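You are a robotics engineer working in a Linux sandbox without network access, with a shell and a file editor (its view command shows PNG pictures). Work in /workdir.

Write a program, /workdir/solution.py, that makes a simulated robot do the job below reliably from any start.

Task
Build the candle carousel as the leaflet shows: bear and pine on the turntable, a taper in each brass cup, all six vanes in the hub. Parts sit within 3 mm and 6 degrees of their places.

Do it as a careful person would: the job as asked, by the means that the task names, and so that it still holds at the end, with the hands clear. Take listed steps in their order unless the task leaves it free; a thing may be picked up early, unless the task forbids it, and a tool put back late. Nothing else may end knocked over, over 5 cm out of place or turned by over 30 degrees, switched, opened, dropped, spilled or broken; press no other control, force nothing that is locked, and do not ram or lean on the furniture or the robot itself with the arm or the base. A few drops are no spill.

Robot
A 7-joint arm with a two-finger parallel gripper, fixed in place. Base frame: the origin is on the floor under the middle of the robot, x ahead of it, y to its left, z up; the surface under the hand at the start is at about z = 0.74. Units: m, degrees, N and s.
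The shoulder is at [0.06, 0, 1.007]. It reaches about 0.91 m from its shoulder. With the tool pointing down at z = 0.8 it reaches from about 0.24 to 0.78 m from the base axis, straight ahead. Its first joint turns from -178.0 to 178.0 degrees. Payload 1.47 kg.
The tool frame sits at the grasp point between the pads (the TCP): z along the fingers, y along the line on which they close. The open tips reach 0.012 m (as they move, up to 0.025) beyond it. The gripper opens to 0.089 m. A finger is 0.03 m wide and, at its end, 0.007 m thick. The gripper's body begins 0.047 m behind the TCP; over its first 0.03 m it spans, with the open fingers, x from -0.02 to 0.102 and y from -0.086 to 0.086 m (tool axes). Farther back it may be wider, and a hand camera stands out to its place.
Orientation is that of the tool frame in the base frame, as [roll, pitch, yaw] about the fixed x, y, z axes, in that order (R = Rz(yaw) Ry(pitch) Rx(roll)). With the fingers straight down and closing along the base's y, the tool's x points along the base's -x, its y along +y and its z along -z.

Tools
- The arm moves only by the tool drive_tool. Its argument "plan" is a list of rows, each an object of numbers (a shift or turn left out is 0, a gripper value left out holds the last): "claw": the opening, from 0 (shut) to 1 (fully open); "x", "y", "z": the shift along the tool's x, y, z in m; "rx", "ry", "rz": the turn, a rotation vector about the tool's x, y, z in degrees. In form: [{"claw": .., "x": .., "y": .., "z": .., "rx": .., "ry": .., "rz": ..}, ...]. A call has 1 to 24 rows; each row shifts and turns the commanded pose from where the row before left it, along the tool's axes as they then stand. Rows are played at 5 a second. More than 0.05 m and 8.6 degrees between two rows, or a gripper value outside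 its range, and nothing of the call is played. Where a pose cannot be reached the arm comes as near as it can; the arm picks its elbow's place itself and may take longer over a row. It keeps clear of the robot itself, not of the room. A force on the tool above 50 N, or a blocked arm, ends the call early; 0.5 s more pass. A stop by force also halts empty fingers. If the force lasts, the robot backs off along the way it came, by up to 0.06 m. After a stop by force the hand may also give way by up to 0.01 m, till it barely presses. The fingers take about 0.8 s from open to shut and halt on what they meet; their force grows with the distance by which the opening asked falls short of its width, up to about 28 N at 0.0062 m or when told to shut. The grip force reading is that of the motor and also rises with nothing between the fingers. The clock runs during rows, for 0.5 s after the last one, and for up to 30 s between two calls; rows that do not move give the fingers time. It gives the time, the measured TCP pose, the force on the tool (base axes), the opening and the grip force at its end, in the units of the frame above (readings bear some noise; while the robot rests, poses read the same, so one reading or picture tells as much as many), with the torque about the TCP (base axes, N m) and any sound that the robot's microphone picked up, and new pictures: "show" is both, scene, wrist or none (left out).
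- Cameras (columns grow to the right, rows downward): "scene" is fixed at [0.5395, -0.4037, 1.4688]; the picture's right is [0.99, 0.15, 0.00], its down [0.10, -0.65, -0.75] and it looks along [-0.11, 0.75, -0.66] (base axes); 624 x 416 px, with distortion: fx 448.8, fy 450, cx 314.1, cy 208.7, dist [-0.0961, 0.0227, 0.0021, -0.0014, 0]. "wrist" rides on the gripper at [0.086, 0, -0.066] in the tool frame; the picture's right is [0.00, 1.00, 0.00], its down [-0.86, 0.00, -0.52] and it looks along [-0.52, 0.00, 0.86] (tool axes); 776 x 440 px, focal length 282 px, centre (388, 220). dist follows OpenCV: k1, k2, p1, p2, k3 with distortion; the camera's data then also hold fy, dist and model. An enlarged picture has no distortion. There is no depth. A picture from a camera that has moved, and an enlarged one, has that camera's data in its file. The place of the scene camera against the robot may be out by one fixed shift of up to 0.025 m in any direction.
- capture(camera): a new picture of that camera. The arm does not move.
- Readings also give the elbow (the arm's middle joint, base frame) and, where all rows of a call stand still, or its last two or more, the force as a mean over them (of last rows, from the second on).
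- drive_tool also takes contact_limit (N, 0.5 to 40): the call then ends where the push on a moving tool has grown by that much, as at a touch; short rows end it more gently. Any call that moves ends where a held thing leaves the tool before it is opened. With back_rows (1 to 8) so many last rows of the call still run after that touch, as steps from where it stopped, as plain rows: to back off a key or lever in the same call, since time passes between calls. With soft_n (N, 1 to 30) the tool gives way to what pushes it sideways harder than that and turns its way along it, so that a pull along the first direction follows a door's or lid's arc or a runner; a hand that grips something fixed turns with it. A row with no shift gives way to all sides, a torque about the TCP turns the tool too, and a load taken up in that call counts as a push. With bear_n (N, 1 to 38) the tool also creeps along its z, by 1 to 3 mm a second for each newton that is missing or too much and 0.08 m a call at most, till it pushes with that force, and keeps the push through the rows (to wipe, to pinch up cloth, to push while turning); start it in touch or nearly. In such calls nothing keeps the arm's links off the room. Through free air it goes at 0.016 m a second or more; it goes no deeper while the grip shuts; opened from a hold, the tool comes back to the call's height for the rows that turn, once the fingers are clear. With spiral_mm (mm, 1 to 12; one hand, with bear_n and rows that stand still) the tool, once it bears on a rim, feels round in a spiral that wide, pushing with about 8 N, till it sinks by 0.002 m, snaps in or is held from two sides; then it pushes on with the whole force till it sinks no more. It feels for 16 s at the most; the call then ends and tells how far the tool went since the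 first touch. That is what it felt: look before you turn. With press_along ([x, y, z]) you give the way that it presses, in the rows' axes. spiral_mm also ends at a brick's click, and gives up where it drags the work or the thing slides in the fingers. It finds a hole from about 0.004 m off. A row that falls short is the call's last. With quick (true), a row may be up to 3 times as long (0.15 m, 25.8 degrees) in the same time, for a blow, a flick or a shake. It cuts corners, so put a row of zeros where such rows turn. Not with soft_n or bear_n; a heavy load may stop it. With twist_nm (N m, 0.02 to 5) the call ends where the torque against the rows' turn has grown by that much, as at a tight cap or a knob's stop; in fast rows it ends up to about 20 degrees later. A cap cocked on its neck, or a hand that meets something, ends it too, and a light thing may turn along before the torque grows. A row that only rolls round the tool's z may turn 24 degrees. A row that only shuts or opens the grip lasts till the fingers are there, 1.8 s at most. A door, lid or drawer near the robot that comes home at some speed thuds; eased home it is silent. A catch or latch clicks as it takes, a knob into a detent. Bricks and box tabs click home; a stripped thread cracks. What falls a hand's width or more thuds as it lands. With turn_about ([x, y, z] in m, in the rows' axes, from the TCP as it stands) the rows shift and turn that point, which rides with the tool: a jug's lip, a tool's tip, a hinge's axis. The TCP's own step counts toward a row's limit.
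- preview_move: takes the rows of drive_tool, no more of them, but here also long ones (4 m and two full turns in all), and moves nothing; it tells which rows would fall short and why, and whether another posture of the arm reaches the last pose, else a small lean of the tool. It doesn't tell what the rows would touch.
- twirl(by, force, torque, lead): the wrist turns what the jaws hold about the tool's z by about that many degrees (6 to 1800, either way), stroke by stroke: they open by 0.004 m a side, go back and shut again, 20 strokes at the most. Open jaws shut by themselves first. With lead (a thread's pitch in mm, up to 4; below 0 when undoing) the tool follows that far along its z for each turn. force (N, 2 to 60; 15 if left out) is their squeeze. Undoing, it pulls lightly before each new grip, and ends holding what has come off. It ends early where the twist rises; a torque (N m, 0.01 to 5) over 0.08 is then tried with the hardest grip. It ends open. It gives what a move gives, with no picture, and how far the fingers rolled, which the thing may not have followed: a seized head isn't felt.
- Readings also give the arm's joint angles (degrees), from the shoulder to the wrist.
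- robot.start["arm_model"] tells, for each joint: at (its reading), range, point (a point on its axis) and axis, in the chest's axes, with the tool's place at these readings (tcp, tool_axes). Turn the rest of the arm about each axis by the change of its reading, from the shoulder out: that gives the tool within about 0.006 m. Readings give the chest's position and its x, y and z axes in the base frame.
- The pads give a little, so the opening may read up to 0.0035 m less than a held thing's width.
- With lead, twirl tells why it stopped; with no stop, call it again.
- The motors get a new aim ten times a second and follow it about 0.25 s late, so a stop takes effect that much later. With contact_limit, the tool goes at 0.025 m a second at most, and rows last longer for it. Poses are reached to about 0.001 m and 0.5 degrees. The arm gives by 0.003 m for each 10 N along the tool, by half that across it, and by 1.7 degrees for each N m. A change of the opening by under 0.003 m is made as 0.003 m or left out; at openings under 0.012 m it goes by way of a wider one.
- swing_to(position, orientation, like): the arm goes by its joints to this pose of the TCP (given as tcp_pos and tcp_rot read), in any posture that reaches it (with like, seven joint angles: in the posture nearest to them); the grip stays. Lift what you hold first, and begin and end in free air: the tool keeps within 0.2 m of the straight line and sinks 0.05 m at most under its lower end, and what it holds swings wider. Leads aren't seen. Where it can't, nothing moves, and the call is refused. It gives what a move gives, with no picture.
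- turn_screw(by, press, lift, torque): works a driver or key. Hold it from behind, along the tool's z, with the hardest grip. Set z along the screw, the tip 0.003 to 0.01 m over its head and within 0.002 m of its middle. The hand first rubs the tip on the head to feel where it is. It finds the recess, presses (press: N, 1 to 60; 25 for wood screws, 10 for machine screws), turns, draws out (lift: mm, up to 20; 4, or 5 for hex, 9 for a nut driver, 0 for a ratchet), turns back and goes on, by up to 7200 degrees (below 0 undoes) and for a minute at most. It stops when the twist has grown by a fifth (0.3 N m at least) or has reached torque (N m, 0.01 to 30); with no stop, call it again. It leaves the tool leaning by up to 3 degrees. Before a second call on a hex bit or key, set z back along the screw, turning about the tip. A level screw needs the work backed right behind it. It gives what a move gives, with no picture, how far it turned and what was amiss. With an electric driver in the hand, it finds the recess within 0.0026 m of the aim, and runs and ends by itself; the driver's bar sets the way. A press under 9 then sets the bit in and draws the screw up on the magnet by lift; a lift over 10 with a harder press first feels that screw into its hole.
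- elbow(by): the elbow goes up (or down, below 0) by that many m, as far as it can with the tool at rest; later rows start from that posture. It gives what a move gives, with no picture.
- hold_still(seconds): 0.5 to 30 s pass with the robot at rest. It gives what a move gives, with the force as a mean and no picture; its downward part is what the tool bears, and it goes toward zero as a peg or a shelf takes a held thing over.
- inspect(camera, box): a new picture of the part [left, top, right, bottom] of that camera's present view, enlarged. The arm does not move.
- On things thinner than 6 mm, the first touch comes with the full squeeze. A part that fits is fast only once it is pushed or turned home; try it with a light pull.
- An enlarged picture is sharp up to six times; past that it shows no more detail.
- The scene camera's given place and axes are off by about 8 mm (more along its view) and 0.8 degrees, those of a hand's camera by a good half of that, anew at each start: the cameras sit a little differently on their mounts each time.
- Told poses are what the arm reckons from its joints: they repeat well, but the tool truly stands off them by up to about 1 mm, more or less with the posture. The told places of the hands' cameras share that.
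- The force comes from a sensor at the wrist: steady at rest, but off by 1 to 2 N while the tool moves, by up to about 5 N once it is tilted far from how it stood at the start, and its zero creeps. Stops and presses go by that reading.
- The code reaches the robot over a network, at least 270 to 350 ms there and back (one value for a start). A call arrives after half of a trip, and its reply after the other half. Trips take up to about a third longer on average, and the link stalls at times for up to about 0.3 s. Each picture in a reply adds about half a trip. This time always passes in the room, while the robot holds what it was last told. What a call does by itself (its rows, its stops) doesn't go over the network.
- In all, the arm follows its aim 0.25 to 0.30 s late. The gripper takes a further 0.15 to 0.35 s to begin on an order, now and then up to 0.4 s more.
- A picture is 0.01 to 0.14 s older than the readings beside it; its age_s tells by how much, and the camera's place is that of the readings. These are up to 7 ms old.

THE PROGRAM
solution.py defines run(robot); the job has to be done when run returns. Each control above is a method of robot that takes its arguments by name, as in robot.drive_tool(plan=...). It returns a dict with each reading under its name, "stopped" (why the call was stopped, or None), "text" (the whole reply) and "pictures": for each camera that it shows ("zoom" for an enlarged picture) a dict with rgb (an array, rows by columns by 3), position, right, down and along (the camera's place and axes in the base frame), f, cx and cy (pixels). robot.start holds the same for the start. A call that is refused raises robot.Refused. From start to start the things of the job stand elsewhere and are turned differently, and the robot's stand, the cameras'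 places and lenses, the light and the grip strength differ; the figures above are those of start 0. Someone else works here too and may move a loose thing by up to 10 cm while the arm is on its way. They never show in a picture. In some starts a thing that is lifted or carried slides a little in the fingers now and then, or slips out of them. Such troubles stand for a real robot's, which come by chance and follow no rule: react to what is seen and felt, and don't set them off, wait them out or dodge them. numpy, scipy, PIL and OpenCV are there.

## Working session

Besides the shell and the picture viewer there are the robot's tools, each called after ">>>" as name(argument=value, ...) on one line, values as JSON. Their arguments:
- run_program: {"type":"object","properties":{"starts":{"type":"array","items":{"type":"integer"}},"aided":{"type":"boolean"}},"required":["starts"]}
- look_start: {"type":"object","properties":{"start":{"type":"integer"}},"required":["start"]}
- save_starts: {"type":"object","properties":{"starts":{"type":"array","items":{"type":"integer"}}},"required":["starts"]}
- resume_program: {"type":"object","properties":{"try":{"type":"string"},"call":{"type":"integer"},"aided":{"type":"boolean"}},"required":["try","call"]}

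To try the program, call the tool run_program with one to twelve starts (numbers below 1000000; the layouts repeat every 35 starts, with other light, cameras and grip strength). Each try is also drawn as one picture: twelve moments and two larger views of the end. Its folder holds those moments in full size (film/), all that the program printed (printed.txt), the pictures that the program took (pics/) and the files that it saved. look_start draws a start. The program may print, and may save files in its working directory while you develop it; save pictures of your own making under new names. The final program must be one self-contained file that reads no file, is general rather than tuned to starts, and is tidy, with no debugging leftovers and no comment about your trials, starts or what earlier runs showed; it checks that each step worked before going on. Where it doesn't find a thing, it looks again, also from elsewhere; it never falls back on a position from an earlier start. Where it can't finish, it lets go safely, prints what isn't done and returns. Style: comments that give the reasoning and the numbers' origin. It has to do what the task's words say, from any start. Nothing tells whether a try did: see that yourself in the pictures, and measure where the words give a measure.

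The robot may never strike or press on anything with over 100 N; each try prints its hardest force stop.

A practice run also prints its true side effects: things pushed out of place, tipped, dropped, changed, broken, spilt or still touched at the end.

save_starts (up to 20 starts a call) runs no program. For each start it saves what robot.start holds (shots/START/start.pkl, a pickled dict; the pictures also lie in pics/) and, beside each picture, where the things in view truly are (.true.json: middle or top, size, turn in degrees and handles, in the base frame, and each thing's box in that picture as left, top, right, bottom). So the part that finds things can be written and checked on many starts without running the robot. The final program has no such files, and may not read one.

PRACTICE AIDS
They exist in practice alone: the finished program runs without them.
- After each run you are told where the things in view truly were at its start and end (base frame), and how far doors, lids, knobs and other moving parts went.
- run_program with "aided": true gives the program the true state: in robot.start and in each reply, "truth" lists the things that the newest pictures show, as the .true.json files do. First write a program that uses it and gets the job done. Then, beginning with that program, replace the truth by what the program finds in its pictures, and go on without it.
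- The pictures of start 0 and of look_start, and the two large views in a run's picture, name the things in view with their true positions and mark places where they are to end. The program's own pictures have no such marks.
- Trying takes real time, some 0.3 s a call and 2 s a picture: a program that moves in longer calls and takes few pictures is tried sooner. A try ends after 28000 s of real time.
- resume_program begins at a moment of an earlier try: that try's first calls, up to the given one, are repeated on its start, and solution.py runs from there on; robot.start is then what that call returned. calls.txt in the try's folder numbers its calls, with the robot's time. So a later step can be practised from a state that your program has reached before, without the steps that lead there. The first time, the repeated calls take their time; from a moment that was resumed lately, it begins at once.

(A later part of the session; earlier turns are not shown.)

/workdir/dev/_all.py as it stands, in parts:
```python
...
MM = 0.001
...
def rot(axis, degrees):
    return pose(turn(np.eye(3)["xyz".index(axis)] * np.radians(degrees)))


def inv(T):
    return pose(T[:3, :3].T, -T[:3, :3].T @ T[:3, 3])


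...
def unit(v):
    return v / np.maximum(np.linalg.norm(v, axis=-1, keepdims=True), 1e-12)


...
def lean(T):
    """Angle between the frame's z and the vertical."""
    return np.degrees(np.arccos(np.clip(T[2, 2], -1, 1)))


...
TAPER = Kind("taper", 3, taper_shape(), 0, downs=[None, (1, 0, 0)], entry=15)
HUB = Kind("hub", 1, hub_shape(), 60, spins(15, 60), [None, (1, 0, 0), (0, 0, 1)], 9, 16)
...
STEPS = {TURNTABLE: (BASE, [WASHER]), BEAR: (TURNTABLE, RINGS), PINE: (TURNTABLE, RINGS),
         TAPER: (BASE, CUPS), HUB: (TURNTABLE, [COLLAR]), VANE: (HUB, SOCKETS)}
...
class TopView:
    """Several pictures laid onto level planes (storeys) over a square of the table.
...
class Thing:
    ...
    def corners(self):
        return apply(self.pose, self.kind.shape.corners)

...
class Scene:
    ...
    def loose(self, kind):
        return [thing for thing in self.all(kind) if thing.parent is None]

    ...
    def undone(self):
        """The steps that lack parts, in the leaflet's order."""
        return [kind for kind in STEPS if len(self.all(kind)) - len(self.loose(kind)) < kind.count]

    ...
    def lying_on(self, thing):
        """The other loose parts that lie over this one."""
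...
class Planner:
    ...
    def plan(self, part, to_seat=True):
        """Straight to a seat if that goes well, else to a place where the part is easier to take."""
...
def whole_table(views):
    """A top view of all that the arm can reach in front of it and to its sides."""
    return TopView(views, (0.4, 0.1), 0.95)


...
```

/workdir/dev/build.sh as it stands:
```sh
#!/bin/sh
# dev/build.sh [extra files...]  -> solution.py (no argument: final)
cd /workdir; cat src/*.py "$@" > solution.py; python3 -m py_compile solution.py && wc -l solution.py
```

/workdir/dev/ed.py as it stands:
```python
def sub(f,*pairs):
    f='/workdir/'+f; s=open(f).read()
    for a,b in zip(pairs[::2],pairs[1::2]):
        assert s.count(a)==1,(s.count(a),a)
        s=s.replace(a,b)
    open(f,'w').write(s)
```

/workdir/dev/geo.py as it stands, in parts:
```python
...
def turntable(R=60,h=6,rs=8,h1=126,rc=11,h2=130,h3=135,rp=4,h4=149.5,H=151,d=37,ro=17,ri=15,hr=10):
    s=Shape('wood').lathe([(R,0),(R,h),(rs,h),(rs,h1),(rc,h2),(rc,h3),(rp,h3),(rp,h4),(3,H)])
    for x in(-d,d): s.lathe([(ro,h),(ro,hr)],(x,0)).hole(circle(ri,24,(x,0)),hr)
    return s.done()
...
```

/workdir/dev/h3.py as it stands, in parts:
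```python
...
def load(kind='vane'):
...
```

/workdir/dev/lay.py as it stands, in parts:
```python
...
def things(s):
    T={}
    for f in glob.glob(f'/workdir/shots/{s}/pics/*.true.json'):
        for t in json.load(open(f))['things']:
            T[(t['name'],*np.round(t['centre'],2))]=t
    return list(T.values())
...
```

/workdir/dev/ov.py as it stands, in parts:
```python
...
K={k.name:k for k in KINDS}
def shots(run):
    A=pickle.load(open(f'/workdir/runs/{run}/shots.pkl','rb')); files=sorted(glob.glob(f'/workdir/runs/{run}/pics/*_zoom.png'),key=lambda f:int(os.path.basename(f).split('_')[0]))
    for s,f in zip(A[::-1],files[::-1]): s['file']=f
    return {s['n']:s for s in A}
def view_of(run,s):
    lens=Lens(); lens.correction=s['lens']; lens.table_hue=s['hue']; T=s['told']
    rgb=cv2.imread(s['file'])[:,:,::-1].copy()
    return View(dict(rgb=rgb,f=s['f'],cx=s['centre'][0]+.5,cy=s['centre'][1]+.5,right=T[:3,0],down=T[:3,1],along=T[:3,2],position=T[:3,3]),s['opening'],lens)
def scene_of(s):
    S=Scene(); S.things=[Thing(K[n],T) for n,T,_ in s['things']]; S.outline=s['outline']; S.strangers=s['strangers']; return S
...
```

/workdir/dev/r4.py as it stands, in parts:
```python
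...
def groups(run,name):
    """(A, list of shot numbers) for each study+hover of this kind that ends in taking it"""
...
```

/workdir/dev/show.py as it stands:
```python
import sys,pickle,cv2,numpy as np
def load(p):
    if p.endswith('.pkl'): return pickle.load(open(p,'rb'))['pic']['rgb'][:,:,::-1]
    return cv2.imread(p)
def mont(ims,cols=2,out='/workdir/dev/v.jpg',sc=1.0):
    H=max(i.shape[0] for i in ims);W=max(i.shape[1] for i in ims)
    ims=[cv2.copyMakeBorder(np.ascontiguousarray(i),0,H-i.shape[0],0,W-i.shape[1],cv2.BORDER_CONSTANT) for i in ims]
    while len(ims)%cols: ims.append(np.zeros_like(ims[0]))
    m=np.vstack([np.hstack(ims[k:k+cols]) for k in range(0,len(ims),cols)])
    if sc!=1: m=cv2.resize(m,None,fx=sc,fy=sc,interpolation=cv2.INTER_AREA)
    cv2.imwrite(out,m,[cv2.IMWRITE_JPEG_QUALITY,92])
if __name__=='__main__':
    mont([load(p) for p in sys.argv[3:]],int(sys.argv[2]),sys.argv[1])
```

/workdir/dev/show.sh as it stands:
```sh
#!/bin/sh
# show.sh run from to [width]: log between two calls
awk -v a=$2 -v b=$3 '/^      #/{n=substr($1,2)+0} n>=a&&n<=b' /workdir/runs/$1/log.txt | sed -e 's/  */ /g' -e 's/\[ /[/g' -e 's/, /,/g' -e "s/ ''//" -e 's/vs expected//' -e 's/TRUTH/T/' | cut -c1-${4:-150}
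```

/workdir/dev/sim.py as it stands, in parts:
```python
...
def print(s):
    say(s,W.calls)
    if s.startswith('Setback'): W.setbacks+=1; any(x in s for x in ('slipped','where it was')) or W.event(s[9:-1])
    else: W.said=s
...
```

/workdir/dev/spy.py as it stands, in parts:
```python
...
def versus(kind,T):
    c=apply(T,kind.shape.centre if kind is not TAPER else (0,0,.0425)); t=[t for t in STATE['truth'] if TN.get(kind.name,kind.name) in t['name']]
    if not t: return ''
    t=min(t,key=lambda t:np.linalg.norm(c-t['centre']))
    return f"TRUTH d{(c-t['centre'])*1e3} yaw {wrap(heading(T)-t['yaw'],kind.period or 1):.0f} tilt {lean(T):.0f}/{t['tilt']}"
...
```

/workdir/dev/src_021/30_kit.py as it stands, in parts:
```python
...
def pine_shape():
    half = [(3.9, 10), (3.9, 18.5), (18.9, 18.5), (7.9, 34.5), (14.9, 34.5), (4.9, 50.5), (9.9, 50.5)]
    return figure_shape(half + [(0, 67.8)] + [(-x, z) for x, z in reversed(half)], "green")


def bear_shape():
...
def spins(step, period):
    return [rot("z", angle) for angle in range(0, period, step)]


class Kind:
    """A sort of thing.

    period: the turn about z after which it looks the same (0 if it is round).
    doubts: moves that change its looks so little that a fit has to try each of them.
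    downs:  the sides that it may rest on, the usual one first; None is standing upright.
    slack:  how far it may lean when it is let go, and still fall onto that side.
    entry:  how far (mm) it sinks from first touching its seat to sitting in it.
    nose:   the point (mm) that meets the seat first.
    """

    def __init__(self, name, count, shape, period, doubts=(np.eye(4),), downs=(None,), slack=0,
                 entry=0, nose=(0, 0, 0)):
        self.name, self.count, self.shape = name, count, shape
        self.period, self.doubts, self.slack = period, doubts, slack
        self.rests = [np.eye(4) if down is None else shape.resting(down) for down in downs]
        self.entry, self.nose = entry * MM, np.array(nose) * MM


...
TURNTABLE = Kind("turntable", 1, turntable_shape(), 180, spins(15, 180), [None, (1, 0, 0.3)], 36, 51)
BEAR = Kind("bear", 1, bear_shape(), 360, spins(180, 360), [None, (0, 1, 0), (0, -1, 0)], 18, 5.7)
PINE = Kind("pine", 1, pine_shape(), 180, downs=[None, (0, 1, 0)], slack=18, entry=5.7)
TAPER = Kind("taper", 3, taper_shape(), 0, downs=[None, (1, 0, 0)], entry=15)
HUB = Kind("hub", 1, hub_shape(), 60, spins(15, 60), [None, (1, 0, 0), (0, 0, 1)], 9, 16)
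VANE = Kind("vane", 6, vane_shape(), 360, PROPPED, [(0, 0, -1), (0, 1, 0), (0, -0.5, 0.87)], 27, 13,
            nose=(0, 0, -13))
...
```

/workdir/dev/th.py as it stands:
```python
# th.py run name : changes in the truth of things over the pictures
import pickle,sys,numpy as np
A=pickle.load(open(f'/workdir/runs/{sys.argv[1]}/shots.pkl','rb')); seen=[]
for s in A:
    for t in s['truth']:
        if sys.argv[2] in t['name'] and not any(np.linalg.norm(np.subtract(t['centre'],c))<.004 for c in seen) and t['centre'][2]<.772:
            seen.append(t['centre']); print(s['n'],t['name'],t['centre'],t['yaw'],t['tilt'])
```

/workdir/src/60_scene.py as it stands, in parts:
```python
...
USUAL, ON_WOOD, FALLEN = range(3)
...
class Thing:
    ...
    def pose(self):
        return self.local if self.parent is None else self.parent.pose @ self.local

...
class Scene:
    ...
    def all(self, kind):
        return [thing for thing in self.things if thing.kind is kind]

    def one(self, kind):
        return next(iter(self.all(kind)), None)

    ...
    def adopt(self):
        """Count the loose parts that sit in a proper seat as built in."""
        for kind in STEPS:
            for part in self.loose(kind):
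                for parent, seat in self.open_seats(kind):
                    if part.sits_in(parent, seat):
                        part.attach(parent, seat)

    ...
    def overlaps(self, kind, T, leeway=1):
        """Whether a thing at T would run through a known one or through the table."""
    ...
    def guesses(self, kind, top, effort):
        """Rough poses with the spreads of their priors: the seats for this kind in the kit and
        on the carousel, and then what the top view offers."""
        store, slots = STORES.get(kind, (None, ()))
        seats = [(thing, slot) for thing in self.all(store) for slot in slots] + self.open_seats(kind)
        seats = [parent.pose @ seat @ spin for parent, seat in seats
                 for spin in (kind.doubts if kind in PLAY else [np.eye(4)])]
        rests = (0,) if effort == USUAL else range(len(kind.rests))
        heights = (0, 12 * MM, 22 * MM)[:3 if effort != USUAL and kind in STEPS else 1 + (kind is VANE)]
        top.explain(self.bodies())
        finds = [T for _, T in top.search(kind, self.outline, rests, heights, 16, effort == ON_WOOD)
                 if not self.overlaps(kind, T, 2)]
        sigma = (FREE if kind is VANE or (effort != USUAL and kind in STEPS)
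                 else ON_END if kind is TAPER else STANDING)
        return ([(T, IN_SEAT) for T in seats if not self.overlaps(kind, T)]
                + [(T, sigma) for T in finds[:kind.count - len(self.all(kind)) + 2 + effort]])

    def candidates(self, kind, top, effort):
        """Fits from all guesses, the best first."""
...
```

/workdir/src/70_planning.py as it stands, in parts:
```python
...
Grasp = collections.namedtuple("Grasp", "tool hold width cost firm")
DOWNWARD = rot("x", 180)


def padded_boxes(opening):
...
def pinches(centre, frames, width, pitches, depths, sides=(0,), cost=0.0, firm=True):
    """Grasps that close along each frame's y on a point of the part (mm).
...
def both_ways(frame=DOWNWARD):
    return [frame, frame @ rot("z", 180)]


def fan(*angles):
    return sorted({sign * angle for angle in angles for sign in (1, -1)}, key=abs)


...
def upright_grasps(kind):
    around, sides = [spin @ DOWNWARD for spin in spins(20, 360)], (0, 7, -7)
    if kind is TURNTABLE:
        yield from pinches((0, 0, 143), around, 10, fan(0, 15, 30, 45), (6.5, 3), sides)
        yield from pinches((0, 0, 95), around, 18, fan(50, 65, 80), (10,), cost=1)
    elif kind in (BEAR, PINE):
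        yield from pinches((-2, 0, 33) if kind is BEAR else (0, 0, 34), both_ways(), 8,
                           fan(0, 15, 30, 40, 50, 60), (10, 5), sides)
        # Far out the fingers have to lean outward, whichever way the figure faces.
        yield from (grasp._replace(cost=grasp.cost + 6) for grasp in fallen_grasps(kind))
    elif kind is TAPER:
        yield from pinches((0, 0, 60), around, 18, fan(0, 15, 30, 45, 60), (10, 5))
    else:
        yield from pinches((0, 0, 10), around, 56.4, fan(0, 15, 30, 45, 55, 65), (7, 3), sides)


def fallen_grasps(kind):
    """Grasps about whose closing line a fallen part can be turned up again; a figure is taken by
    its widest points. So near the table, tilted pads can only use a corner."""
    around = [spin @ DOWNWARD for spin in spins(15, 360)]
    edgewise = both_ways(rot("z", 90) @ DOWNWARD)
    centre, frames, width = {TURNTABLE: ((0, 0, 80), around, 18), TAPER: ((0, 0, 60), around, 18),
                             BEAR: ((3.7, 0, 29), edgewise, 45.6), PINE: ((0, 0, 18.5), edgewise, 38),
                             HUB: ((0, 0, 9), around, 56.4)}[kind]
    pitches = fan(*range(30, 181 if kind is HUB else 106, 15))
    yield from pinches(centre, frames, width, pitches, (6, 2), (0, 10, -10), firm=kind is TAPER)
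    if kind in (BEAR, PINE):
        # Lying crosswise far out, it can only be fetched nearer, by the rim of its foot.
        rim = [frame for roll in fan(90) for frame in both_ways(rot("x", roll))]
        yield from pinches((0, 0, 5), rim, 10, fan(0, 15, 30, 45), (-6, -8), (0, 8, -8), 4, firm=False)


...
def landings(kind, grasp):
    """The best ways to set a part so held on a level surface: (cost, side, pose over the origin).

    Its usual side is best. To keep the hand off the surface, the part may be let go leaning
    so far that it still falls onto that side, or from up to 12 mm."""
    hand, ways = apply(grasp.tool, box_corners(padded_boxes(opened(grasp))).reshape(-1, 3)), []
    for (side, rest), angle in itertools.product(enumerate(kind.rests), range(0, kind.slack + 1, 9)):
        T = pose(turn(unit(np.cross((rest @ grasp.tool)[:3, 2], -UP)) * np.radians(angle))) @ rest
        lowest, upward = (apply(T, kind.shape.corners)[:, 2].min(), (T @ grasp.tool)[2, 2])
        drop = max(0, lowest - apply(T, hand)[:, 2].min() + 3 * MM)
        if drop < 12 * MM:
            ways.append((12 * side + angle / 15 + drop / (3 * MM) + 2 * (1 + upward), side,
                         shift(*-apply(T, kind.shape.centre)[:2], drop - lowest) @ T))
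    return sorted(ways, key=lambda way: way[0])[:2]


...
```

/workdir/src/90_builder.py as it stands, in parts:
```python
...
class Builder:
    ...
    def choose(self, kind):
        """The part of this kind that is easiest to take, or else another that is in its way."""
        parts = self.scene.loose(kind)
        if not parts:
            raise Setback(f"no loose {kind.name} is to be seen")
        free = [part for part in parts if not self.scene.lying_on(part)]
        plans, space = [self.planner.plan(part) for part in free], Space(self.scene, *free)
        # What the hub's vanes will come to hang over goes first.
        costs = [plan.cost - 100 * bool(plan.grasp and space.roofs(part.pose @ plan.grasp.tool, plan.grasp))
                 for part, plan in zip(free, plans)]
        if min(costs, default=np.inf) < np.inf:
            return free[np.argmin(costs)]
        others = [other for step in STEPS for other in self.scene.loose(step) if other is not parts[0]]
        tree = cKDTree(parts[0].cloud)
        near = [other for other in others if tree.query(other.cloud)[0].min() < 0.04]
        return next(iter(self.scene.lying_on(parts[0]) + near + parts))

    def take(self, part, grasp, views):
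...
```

```bash
cd /workdir; dev/py - <<'EOF'
from lib import *
for kind in STEPS:
    sh=kind.shape; hull=ConvexHull(sh.corners)
    N,h=hull.equations[:,:3],-hull.equations@np.r_[sh.mass_centre,1]
    # quasi-static basin: gradient descent of support height on the sphere
    rng=np.random.default_rng(0); D=unit(rng.normal(size=(3000,3))); V=sh.corners[hull.vertices]-sh.mass_centre
    for it in range(2500):
        v=V[(D@V.T).argmax(1)]; g=v-(v*D).sum(1)[:,None]*D; D=unit(D-unit(g)*0.01*(1 if it<2000 else .1))
    H=(D@V.T).max(1); groups=[]
    for d,hh in zip(D,H):
        key=np.array([np.hypot(*d[:2]),0,d[2]]) if kind in (TAPER,HUB) else d
        for g in groups:
            if g[0]@key>0.98: g[1]+=1; break
        else: groups.append([key,1,hh])
    print(kind.name,'com',sh.mass_centre*1e3)
    for g in sorted(groups,key=lambda g:-g[1])[:12]: print('   ',np.round(g[0],2).tolist(),f'{g[1]/30:.1f}% h{g[2]*1e3:.1f}')
EOF
for r in 185 186 175; do dev/py th.py 021_start$r $( [ $r = 175 ] && echo bear || echo pine ) | tail -3; done; grep -h "CHAOS drops" runs/021*/log.txt | cut -c1-90
```

```text
turntable com [ 0.   0.  26.8]
    [0.0, 0.0, -1.0] 27.7% h26.9
    [-0.92, -0.18, 0.34] 5.5% h48.4
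    [0.78, -0.52, 0.34] 5.2% h48.5
    [0.78, 0.52, 0.34] 5.0% h48.4
    [0.92, -0.18, 0.34] 5.0% h48.4
    [-0.18, 0.92, 0.34] 4.6% h48.4
    [-0.18, -0.92, 0.34] 4.6% h48.4
    [-0.52, -0.78, 0.34] 4.5% h48.5
    [0.18, 0.92, 0.34] 4.4% h48.4
    [-0.78, -0.52, 0.34] 4.4% h48.4
    [-0.78, 0.52, 0.34] 4.2% h48.4
    [0.52, 0.78, 0.34] 4.2% h48.5
bear com [-1.3  0.  18.2]
    [-0.02, -0.96, 0.29] 39.0% h11.0
    [-0.02, 0.96, 0.29] 38.2% h11.0
    [0.0, -0.0, -1.0] 7.3% h18.2
    [-1.0, 0.0, -0.02] 5.5% h17.6
    [0.86, 0.17, -0.49] 3.3% h21.2
    [-0.08, 0.0, 1.0] 2.7% h25.3
    [-0.87, -0.0, -0.49] 2.2% h19.2
    [0.85, -0.0, 0.53] 1.2% h29.6
    [0.86, -0.17, -0.49] 0.5% h21.2
pine com [-0.1  0.  22.7]
    [-0.19, -0.97, 0.17] 20.2% h11.4
    [0.19, 0.97, 0.17] 19.4% h11.4
    [-0.19, 0.97, 0.17] 19.4% h11.4
    [0.19, -0.97, 0.17] 19.0% h11.4
    [-0.97, -0.0, 0.24] 6.0% h17.2
    [0.97, -0.0, 0.24] 5.2% h17.4
    [0.0, -0.0, -1.0] 5.1% h22.7
    [-0.96, 0.0, -0.28] 3.0% h19.2
    [0.96, -0.0, -0.28] 2.7% h19.4
taper com [ 0.  -0.  40.6]
    [1.0, 0.0, 0.0] 99.5% h8.9
    [0.0, 0.0, -1.0] 0.4% h40.6
    [0.0, 0.0, 1.0] 0.0% h50.7
hub com [0. 0. 9.]
    [0.0, 0.0, 1.0] 35.6% h9.0
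    [0.0, 0.0, -1.0] 33.4% h9.0
    [1.0, 0.0, -0.0] 31.0% h27.8
vane com [47.1  0.   5. ]
    [0.08, -0.48, 0.87] 53.1% h7.3
    [0.15, 0.52, -0.84] 32.0% h9.6
    [-0.17, 0.99, -0.0] 13.3% h12.6
    [-1.0, 0.0, -0.0] 0.7% h51.1
    [-0.12, -0.95, 0.28] 0.4% h11.7
    [-0.04, -0.8, 0.61] 0.3% h9.1
    [0.01, -0.31, 0.95] 0.0% h7.5
    [-0.16, -0.99, 0.04] 0.0% h12.6
    [0.05, 0.78, -0.63] 0.0% h11.2
    [0.02, -0.66, 0.75] 0.0% h7.5
    [-0.11, 0.25, 0.96] 0.0% h13.0
167 fretwork pine [0.037, 0.53, 0.755] -150.0 104
161 fretwork pine [0.153, 0.57, 0.755] 125.0 104
150 fretwork bear [0.54, -0.02, 0.75] -117.0 106
177 fretwork bear [0.544, -0.013, 0.762] 149.0 0
205 fretwork bear [0.47, 0.345, 0.762] 109.0 178
PRINT CHAOS drops bear at [521.0, 472.0, 1030.0] r_base 225 inside 299 t 0 call 90
PRINT CHAOS drops taper at [447.0, 202.0, 994.0] r_base 131 inside 125 t 0 call 163
PRINT CHAOS drops vane at [441.0, 273.0, 992.0] r_base 70 inside 171 t 0 call 536
PRINT CHAOS drops turntable at [344.0, 356.0, 921.0] r_base 11 inside 214 t 0 call 69
PRINT CHAOS drops vane at [494.0, 144.0, 1058.0] r_base 250 inside 170 t 0 call 542
PRINT CHAOS drops bear at [452.0, 375.0, 930.0] r_base 87 inside 247 t 0 call 96
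PRINT CHAOS drops vane at [364.0, 320.0, 983.0] r_base 26 inside 146 t 0 call 490
PRINT CHAOS drops pine at [106.0, 568.0, 825.0] r_base 381 inside 90 t 0 call 159
PRINT CHAOS drops pine at [191.0, 518.0, 882.0] r_base 334 inside 211 t 0 call 154
PRINT CHAOS drops turntable at [291.0, 517.0, 930.0] r_base 225 inside 237 t 0 call 65
PRINT CHAOS drops taper at [505.0, 190.0, 1000.0] r_base 166 inside 156 t 0 call 362
PRINT CHAOS drops hub at [735.0, 52.0, 956.0] r_base 392 inside 260 t 0 call 274
PRINT CHAOS drops vane at [281.0, 573.0, 888.0] r_base 364 inside 322 t 0 call 384
PRINT CHAOS drops pine at [155.0, 504.0, 980.0] r_base 266 inside 187 t 0 call 169
PRINT CHAOS drops taper at [570.0, 104.0, 1002.0] r_base 320 inside 198 t 0 call 286
PRINT CHAOS drops taper at [574.0, 183.0, 1007.0] r_base 166 inside 156 t 0 call 224
PRINT CHAOS drops hub at [738.0, 314.0, 954.0] r_base 265 inside 364 t 0 call 387
PRINT CHAOS drops pine at [264.0, 422.0, 986.0] r_base 65 inside 213 t 0 call 185
PRINT CHAOS drops pine at [108.0, 571.0, 827.0] r_base 394 inside 94 t 0 call 202
PRINT CHAOS drops hub at [639.0, 230.0, 966.0] r_base 238 inside 230 t 0 call 434
```

```bash
cd /workdir; for d in runs/0{17,18,19,20,21}_*; do grep -H "slipped\|CHAOS drops" $d/log.txt 2>/dev/null | sed 's/runs\///; s/\/log.txt:PRINT//' | cut -c1-130; done | grep -v "^021.*CHAOS" | head -60; grep -l "left" runs/02*/log.txt | head -0; grep -h "left" runs/0{18,19,20,21}*/log.txt | cut -c1-260 | head -20
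```

```text
017_start2 Setback: the vane slipped out of the fingers. t 1495.2 call 770
019_start110 Setback: the turntable slipped out of the fingers. t 131.3 call 62
019_start127 Setback: the bear slipped out of the fingers. t 266.6 call 131
020_start152 Setback: the vane slipped out of the fingers. t 1351.9 call 668
021_start175 Setback: the bear slipped out of the fingers. t 191.9 call 93
021_start175 Setback: the bear slipped out of the fingers. t 395.7 call 200
021_start176 Setback: the taper slipped out of the fingers. t 315.2 call 166
021_start176 Setback: the vane slipped out of the fingers. t 1089.5 call 539
021_start177 Setback: the turntable slipped out of the fingers. t 150.3 call 72
021_start177 Setback: the vane slipped out of the fingers. t 1113.6 call 545
021_start183 Setback: the bear slipped out of the fingers. t 203.0 call 99
021_start183 Setback: the vane slipped out of the fingers. t 992.3 call 493
021_start185 Setback: the pine slipped out of the fingers. t 311.1 call 162
021_start186 Setback: the pine slipped out of the fingers. t 315.7 call 157
021_start188 Setback: the turntable slipped out of the fingers. t 139.1 call 68
021_start188 Setback: the taper slipped out of the fingers. t 719.9 call 365
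021_start189 Setback: the hub slipped out of the fingers. t 511.0 call 277
021_start189 Setback: the vane slipped out of the fingers. t 734.8 call 387
021_start190 Setback: the pine slipped out of the fingers. t 331.4 call 172
021_start190 Setback: the taper slipped out of the fingers. t 532.8 call 289
021_start191 Setback: the bear slipped out of the fingers. t 183.1 call 94
021_start191 Setback: the taper slipped out of the fingers. t 408.9 call 227
021_start191 Setback: the hub slipped out of the fingers. t 692.3 call 390
021_start192 Setback: the pine slipped out of the fingers. t 371.2 call 188
021_start193 Setback: the pine slipped out of the fingers. t 404.9 call 205
021_start193 Setback: the hub slipped out of the fingers. t 819.6 call 437
```

```bash
cd /workdir; for x in 019_start110:62 019_start127:131 020_start152:668 021_start175:200 021_start191:94 017_start2:770; do r=${x%:*}; n=${x#*:}; echo == $x; grep -n "^      #" runs/$r/log.txt | awk -v n=$n '{split($2,a,"#"); if (a[2]+0>=n-4 && a[2]+0<=n) print}' | cut -d' ' -f7-16 | cut -c1-120; done
```

```text
== 019_start110:62
#58 drive t124.2 n11 [0.1287, 0.5584, 0.9024] [-179.9, 0.1, -60.6]
#59 drive t125.9 n2 [0.1287, 0.5584, 0.9025] [-179.9, 0.1, -60.6]
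#60 drive t128.9 n10 [0.1288, 0.5585, 0.9426] [-179.9, 0.1, -60.6]
#61 inspect [153, 61, 618, 325]
#62 swing t131.3 n0 [0.1292, 0.5579, 1.0058] [-179.9, 0.1, -60.6]
== 019_start127:131
#127 drive t260.4 n10 [0.125, 0.4699, 0.8277] [179.9, 39.9, 149.9]
#128 inspect [268, 204, 486, 328]
#129 swing t262.7 n0 [0.1245, 0.4702, 1.0427] [-180.0, 40.0, 150.1]
#130 swing t264.5 n0 [0.33, 0.3822, 1.0402] [179.6, 37.6, 94.8]
#131 swing t266.6 n0 [0.4669, 0.2206, 1.0425] [-179.7, 40.1, 44.1]
== 020_start152:668
#664 drive t1342.3 n11 [0.4207, 0.0663, 0.7723] [-178.6, 11.9, -90.4]
#665 drive t1344.3 n2 [0.4207, 0.0662, 0.7725] [-178.6, 11.9, -90.4]
#666 drive t1347.6 n12 [0.4204, 0.0654, 0.8254] [-178.6, 11.9, -90.4]
#667 inspect [148, 188, 592, 440]
#668 swing t1351.9 n0 [0.4281, 0.0686, 1.0172] [-177.5, 12.5, -90.3]
== 021_start175:200
#196 inspect [0, 0, 776, 440]
#197 inspect [0, 0, 694, 394]
#198 drive t392.8 n12 [0.4033, 0.3099, 0.9373] [-179.3, 38.9, 50.0]
#199 inspect [0, 0, 695, 394]
#200 drive t395.7 n12 [0.3993, 0.3127, 0.9033] [-179.3, 39.0, 50.1]
== 021_start191:94
#90 inspect [311, 153, 482, 250]
#91 drive t176.3 n2 [0.183, 0.5908, 0.8248] [-180.0, 30.0, -153.3]
#92 drive t179.2 n10 [0.203, 0.6012, 0.7858] [-180.0, 30.0, -153.3]
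#93 drive t180.8 n2 [0.2028, 0.6012, 0.7859] [-180.0, 30.0, -153.3]
#94 drive t183.1 n10 [0.2029, 0.6006, 0.8239] [179.9, 30.0, -153.4]
== 017_start2:770
#766 drive t1488.4 n12 [0.5345, 0.2426, 0.8286] [-171.7, 18.9, -94.5]
#767 inspect [248, 219, 516, 370]
#768 swing t1491.5 n0 [0.5344, 0.243, 1.0094] [-171.8, 18.9, -94.3]
#769 swing t1493.3 n0 [0.3456, 0.4577, 1.0064] [-174.3, 15.9, -32.6]
#770 swing t1495.2 n0 [0.0773, 0.5354, 1.008] [-174.0, 19.2, 30.2]
```

```bash
cd /workdir; dev/py - <<'EOF'
from ed import sub
sub('src/30_kit.py',
'''    downs:  the sides that it may rest on, the usual one first; None is standing upright.
''','''    downs:  the sides that it may rest on, the usual one first; None is standing upright.
            flips counts the quarter turns from each of them to the usual one.
''',
'''        self.entry, self.nose = entry * MM, np.array(nose) * MM
''','''        self.flips = [round(lean(rest @ inv(self.rests[0])) / 90) for rest in self.rests]
        self.entry, self.nose = entry * MM, np.array(nose) * MM
''',
'''BEAR = Kind("bear", 1, bear_shape(), 360, spins(180, 360), [None, (0, 1, 0), (0, -1, 0)], 18, 5.7)
PINE = Kind("pine", 1, pine_shape(), 180, downs=[None, (0, 1, 0)], slack=18, entry=5.7)
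''','''# A fallen figure mostly lies flat, but it is thick enough to stay on any edge of its outline.
BEAR = Kind("bear", 1, bear_shape(), 360, spins(180, 360),
            [None, (0, 1, 0), (0, -1, 0), (-1, 0, 0), (0.9, 0, -0.5), (-0.9, 0, -0.5), (0.9, 0, 0.5),
             (0, 0, 1)], 18, 5.7)
PINE = Kind("pine", 1, pine_shape(), 180, downs=[None, (0, 1, 0), (1, 0, 0.3), (1, 0, -0.3)],
            slack=18, entry=5.7)
''')
sub('src/70_planning.py',
'''        yield from pinches((-2, 0, 33) if kind is BEAR else (0, 0, 34), both_ways(), 8,
                           fan(0, 15, 30, 40, 50, 60), (10, 5), sides)
''','''        yield from pinches(FLANK, both_ways(), 8, fan(0, 15, 30, 40, 50, 60), (10, 5), sides)
''',
'''    pitches = fan(*range(30, 181 if kind is HUB else 106, 15))
''','''    pitches = fan(*range(30, 181 if kind in (HUB, BEAR) else 106, 15))
''',
'''    if kind in (BEAR, PINE):
        # Lying crosswise''','''    if kind in (BEAR, PINE):
        yield from pinches(FLANK, both_ways(), 8, pitches, (8, 3), (0, 10, -10), firm=False)
        # Lying crosswise''',
'''by
    its widest points. So near the table, tilted pads can only use a corner."""''','''by
    its widest points, or by its flanks if it stands on edge. So near the table, tilted pads can only
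    use a corner."""''',
'''            ways.append((12 * side + angle / 15''','''            ways.append((12 * kind.flips[side] + angle / 15''')
EOF
sed -i 's/yield from pinches(FLANK, both_ways(), 8, fan/yield from pinches(FLANKS[kind], both_ways(), 8, fan/; s/pinches(FLANK, both_ways(), 8, pitches/pinches(FLANKS[kind], both_ways(), 8, pitches/' src/70_planning.py
dev/py - <<'EOF'
from ed import sub
sub('src/70_planning.py','''DOWNWARD = rot("x", 180)
''','''DOWNWARD = rot("x", 180)
FLANKS = {BEAR: (-2, 0, 33), PINE: (0, 0, 34)}  # the middle of each figure's flat sides (mm)
''')
sub('src/60_scene.py','''        heights = (0, 12 * MM, 22 * MM)[:3 if effort != USUAL and kind in STEPS else 1 + (kind is VANE)]
''','''        # A part may lie on the table, on a holder's plate, on the base or the block, or on the turntable.
        heights = MM * np.array([0, 12, 22, 34])
        heights = heights[:4 if effort != USUAL and kind in STEPS else 1 + (kind is VANE)]
''',
'''finds[:kind.count - len(self.all(kind)) + 2 + effort]])''','''finds[:kind.count - len(self.all(kind)) + 1 + len(rests) + effort]])''')
EOF
cat > dev/f1.py <<'EOF'
# find fallen figures in saved pictures: f1.py run kind whole|close n1 n2 ..
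from ov import *
run,name,mode=sys.argv[1:4]; A=shots(run); ns=[n for n in sorted(A) if int(sys.argv[4])<=n<=int(sys.argv[5])]
s=A[ns[-1]]; S=scene_of(s); kind=K[name]
for t in S.all(kind): print('had',t.pose[:3,3]*1e3); S.things.remove(t)
S.adopt()
views=[view_of(run,A[n]) for n in ns if (A[n]['f']<300)==(mode=='whole') or mode=='all']; print(ns,len(views))
tr=[t for n in ns for t in A[n]['truth'] if name in t['name']][-1:]; print(tr and (tr[0]['centre'],tr[0]['yaw'],tr[0]['tilt']))
top=whole_table(views) if mode=='whole' else TopView(views,tr[0]['centre'],.2)
for e in (USUAL,FALLEN):
    t0=time.time(); F=S.candidates(kind,top,e); print('effort',e,f'{time.time()-t0:.0f}s')
    for f in F[:6]: print(f'   s{f.support:.2f} seen{f.seen:.1f}',versus(kind,f.pose,tr),S.overlaps(kind,f.pose))
EOF
grep -n "SURVEY\|surveyed" runs/021_start185/log.txt runs/021_start186/log.txt runs/021_start175/log.txt | head -20; dev/py - <<'EOF'
from ov import *
for r,a,b in (('021_start185',160,240),('021_start186',155,240),('021_start175',200,280)):
    A=shots(r); print(r,[(n,round(A[n]['f'])) for n in sorted(A) if a<=n<=b])
for k in STEPS: print(k.name,k.flips,[round(lean(r)) for r in k.rests])
EOF
```

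```text
runs/021_start185/log.txt:4:SURVEY t 4.9
runs/021_start185/log.txt:54:  surveyed 34s missing [] strangers 0
runs/021_start185/log.txt:258:SURVEY t 314.6
runs/021_start185/log.txt:359:  surveyed 18s missing ['pine'] strangers 62
runs/021_start185/log.txt:364:SURVEY t 430.3
runs/021_start185/log.txt:464:  surveyed 19s missing ['pine'] strangers 0
runs/021_start185/log.txt:469:SURVEY t 537.8
runs/021_start185/log.txt:570:  surveyed 18s missing ['pine'] strangers 0
runs/021_start185/log.txt:575:SURVEY t 651.8
runs/021_start185/log.txt:675:  surveyed 17s missing ['pine'] strangers 53
runs/021_start185/log.txt:680:SURVEY t 763.6
runs/021_start185/log.txt:780:  surveyed 18s missing ['pine'] strangers 0
runs/021_start185/log.txt:785:SURVEY t 875.1
runs/021_start185/log.txt:886:  surveyed 18s missing ['pine'] strangers 0
runs/021_start185/log.txt:891:SURVEY t 984.4
runs/021_start185/log.txt:992:  surveyed 18s missing ['pine'] strangers 66
runs/021_start185/log.txt:997:SURVEY t 1099.8
runs/021_start185/log.txt:1095:  surveyed 18s missing ['pine'] strangers 0
runs/021_start185/log.txt:1100:SURVEY t 1215.0
runs/021_start185/log.txt:1201:  surveyed 19s missing ['pine'] strangers 0
021_start185 [(167, 282), (169, 282), (171, 282), (173, 282), (175, 282), (177, 282), (179, 282), (181, 282), (183, 282), (185, 282), (187, 544), (189, 503), (191, 532), (193, 459), (196, 522), (201, 354), (205, 512), (209, 388), (213, 612), (216, 410), (219, 391), (223, 391), (228, 392), (230, 484), (232, 388), (237, 282), (239, 282)]
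021_start186 [(161, 282), (163, 282), (165, 282), (167, 282), (169, 282), (171, 282), (173, 282), (175, 282), (177, 282), (179, 282), (181, 548), (183, 508), (185, 539), (188, 350), (191, 561), (194, 347), (198, 578), (202, 530), (206, 510), (209, 426), (212, 397), (216, 400), (219, 484), (221, 327), (223, 479), (228, 282), (230, 282), (232, 282), (234, 282), (236, 282), (238, 282), (240, 282)]
021_start175 [(205, 282), (207, 282), (209, 282), (211, 282), (213, 282), (215, 282), (217, 282), (219, 282), (221, 282), (223, 558), (225, 539), (227, 514), (230, 423), (234, 533), (238, 519), (242, 342), (246, 393), (250, 342), (253, 411), (256, 396), (260, 399), (264, 627), (266, 388), (268, 450), (273, 282), (275, 282), (277, 282), (279, 282)]
turntable [0, 1] [0, 110]
bear [0, 1, 1, 1, 1, 1, 1, 2] [0, 106, 106, 89, 65, 61, 122, 175]
pine [0, 1, 1, 1] [0, 100, 104, 74]
taper [0, 1] [0, 90]
hub [0, 1, 2] [0, 90, 180]
vane [0, 1, 2] [33, 90, 151]
```

```bash
cd /workdir; export OMP_NUM_THREADS=1; (dev/py f1.py 021_start185 pine whole 167 185; dev/py f1.py 021_start186 pine whole 161 179;  dev/py f1.py 021_start175 bear whole 205 221) > dev/a.txt 2>&1 &
cd /workdir; export OMP_NUM_THREADS=1; timeout 550 dev/py t9.py 1,3,6,8 pine:2 pine:3 bear:3 bear:7 bear:4 bear:6 2>&1 | cut -c1-400; wait; cat dev/a.txt
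```

```text
pine:2 r0.47 13(29>66)R0 1(40>40) [6s] ; r0.51 12(29>75)R0 1(40>40) [4s] ; r0.67 12(29>66)R0 2(40>40) [4s] ; r0.45 11(59>36)R0 1(40>40) [3s]
pine:3 r0.64 11(14>60)R0 1(40>40) [5s] ; r0.61 10(14>60)R0 1(40>40) [5s] ; r0.68 12(14>42)R0 1(40>40) [4s] ; r0.70 11(14>51)R0 2(40>40) [4s]
bear:3 r0.52 11(29>60)R0 2(40>40) [9s] ; r0.62 11(14>66)R0 2(40>40) [4s] ; r0.70 21(16>16)R3 10(59>30)R0 2(40>40) [7s] ; r0.60 12(14>66)R0 3(40>40) [4s]
bear:7 r0.57 24(5>56)R2 14(32>57)R0 2(40>40) [9s] ; r0.45 25(5>56)R1 13(32>57)R0 2(40>40) [9s] ; r0.40 24(5>56)R2 14(32>57)R0 2(40>40) [9s] ; r0.53 24(45>11)R2 16(32>57)R0 2(40>40) [9s]
bear:4 r0.48 12(5>42)R0 2(40>40) [4s] ; r0.55 9(20>45)R0 2(40>40) [5s] ; r0.51 9(35>30)R0 2(40>40) [5s] ; r0.63 9(35>30)R0 2(40>40) [4s]
bear:6 r0.61 21(17>17)R6 12(62>42)R0 2(40>40) [7s] ; r0.53 21(17>17)R6 12(62>42)R0 2(40>40) [8s] ; r0.65 21(2>2)R6 11(62>42)R0 2(40>40) [7s] ; r0.67 17(32>72)R0 2(40>40) [5s]
[167, 169, 171, 173, 175, 177, 179, 181, 183, 185] 10
([0.037, 0.53, 0.755], -150.0, 104)
effort 0 2s
   s0.16 seen1.7 d[18.3 13.2 18.9] yaw 22 tilt 0/104 False
   s0.11 seen2.3 d[ 346.6 -162.3   53.2] yaw 13 tilt 0/104 False
effort 2 3s
   s0.60 seen1.6 d[ 1.1 -0.4  0.7] yaw -4 tilt 107/104 False
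   s0.11 seen2.3 d[ 346.6 -162.3   53.2] yaw 13 tilt 0/104 False
[161, 163, 165, 167, 169, 171, 173, 175, 177, 179] 10
([0.153, 0.57, 0.755], 125.0, 104)
effort 0 2s
   s0.15 seen1.0 d[ 218.6 -285.    53. ] yaw -86 tilt 0/104 False
effort 2 3s
   s0.60 seen2.3 d[ 1.3  0.7 -1.5] yaw 6 tilt 105/104 False
   s0.15 seen1.0 d[ 218.6 -285.    53. ] yaw -86 tilt 0/104 False
[205, 207, 209, 211, 213, 215, 217, 219, 221] 9
([0.47, 0.345, 0.762], 109.0, 178)
effort 0 2s
   s0.10 seen1.5 d[-155.8   18.9   34.6] yaw -60 tilt 0/178 False
   s0.10 seen1.6 d[-101.3  -37.1   34.6] yaw 121 tilt 0/178 False
effort 2 7s
   s0.62 seen2.0 d[0.4 0.2 0.5] yaw 1 tilt 178/178 False
   s0.61 seen2.1 d[ 0.5 -0.   0.4] yaw 0 tilt 179/178 False
   s0.49 seen2.1 d[-1.3  3.6  1.5] yaw -170 tilt 137/178 False
   s0.10 seen1.5 d[-155.8   18.9   34.6] yaw -60 tilt 0/178 False
   s0.10 seen1.6 d[-101.3  -37.1   34.6] yaw 121 tilt 0/178 False
```

```bash
cd /workdir; dev/py - <<'EOF'
from ed import sub
sub('src/90_builder.py','''        others = [other for step in STEPS for other in self.scene.loose(step) if other is not parts[0]]
        tree = cKDTree(parts[0].cloud)
        near = [other for other in others if tree.query(other.cloud)[0].min() < 0.04]
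        return next(iter(self.scene.lying_on(parts[0]) + near + parts))
''','''        # Clear away what lies on them, else draw one out from under it, else make room beside them.
        tree = cKDTree(np.vstack([part.cloud for part in parts]))
        near = [other for step in STEPS if step is not kind for other in self.scene.loose(step)
                if tree.query(other.cloud)[0].min() < 0.04]
        covers = [cover for part in parts for cover in self.scene.lying_on(part)]
        return next((part for part in covers + parts + near
                     if self.planner.plan(part, to_seat=part.kind is kind).grasp), parts[0])
''')
EOF
dev/show.sh 021_start188 0 0 >/dev/null 2>&1; grep -n "no way" runs/021_start188/log.txt | head -2; dev/py - <<'EOF'
from ov import *
import sim
A=shots('021_start188'); n=max(A); s=A[n]
st=pickle.load(open(f'/workdir/shots/{188%35}/start.pkl','rb')); st.setdefault('stopped',None)
class R: start=st
B=Builder(R); S=scene_of(s); B.scene.things,B.scene.outline,B.scene.strangers=S.things,S.outline,S.strangers; B.scene.adopt()
print([k.name for k in B.scene.undone()],[(t.kind.name,(t.pose[:3,3]*1e3).round(),round(lean(t.pose))) for t in B.scene.things if not t.parent])
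t0=time.time(); p=B.choose(TAPER); P=B.planner.plan(p,p.kind is TAPER); print(p.kind.name,P.cost,P.goal and P.goal.home is not None,time.time()-t0)
EOF
```

```text
677:PRINT Setback: there is no way to take the vane. t 782.0 call 400
744:PRINT Setback: there is no way to take the vane. t 851.9 call 438
['taper', 'hub', 'vane'] [('base', array([414., 328., 739.]), 0), ('hub', array([510.,  29., 739.]), 0), ('vane holder', array([498., 173., 739.]), 0), ('vane holder', array([260., 427., 740.]), 0), ('candle block', array([643.,  -1., 739.]), 0), ('vane', array([656., 271., 752.]), 34), ('vane', array([268., 418., 764.]), 5), ('vane', array([220., 374., 765.]), 5), ('vane', array([489., 182., 764.]), 5), ('vane', array([388., 549., 752.]), 32), ('vane', array([655., 229., 752.]), 41), ('taper', array([592., 265., 747.]), 89), ('leaflet', array([626., 568., 740.]), 0)]
vane 11.303800619355536 False 18.78511118888855
```

```bash
cd /workdir; export OMP_NUM_THREADS=1; (timeout 560 dev/py sim.py -t 2 1 19 21 > dev/s0.txt 2>&1 &) ; timeout 560 dev/py sim.py -t 2 14 20 22 > dev/s1.txt 2>&1; sleep 5; cat dev/s0.txt dev/s1.txt
```

```text
1 OK calls675 pics234 relays3 mv2 sl2 sb3 q2:-23 189s HAND rows vane@636
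19 OK calls604 pics207 relays2 mv2 sl1 sb2 q2:-22 102s
14 OK calls632 pics222 relays1 mv2 sl2 sb3 q2:-30 109s
20 OK calls611 pics212 relays2 mv1 sl2 sb2 q2:-33 106s
22 OK calls704 pics236 relays4 mv2 sl2 sb3 q2:-50 147s
```

```bash
cd /workdir; dev/build.sh dev/spy.py dev/chaos.py; rm -rf dev/src_022; cp -r src dev/src_022
```

```text
2722 solution.py
```

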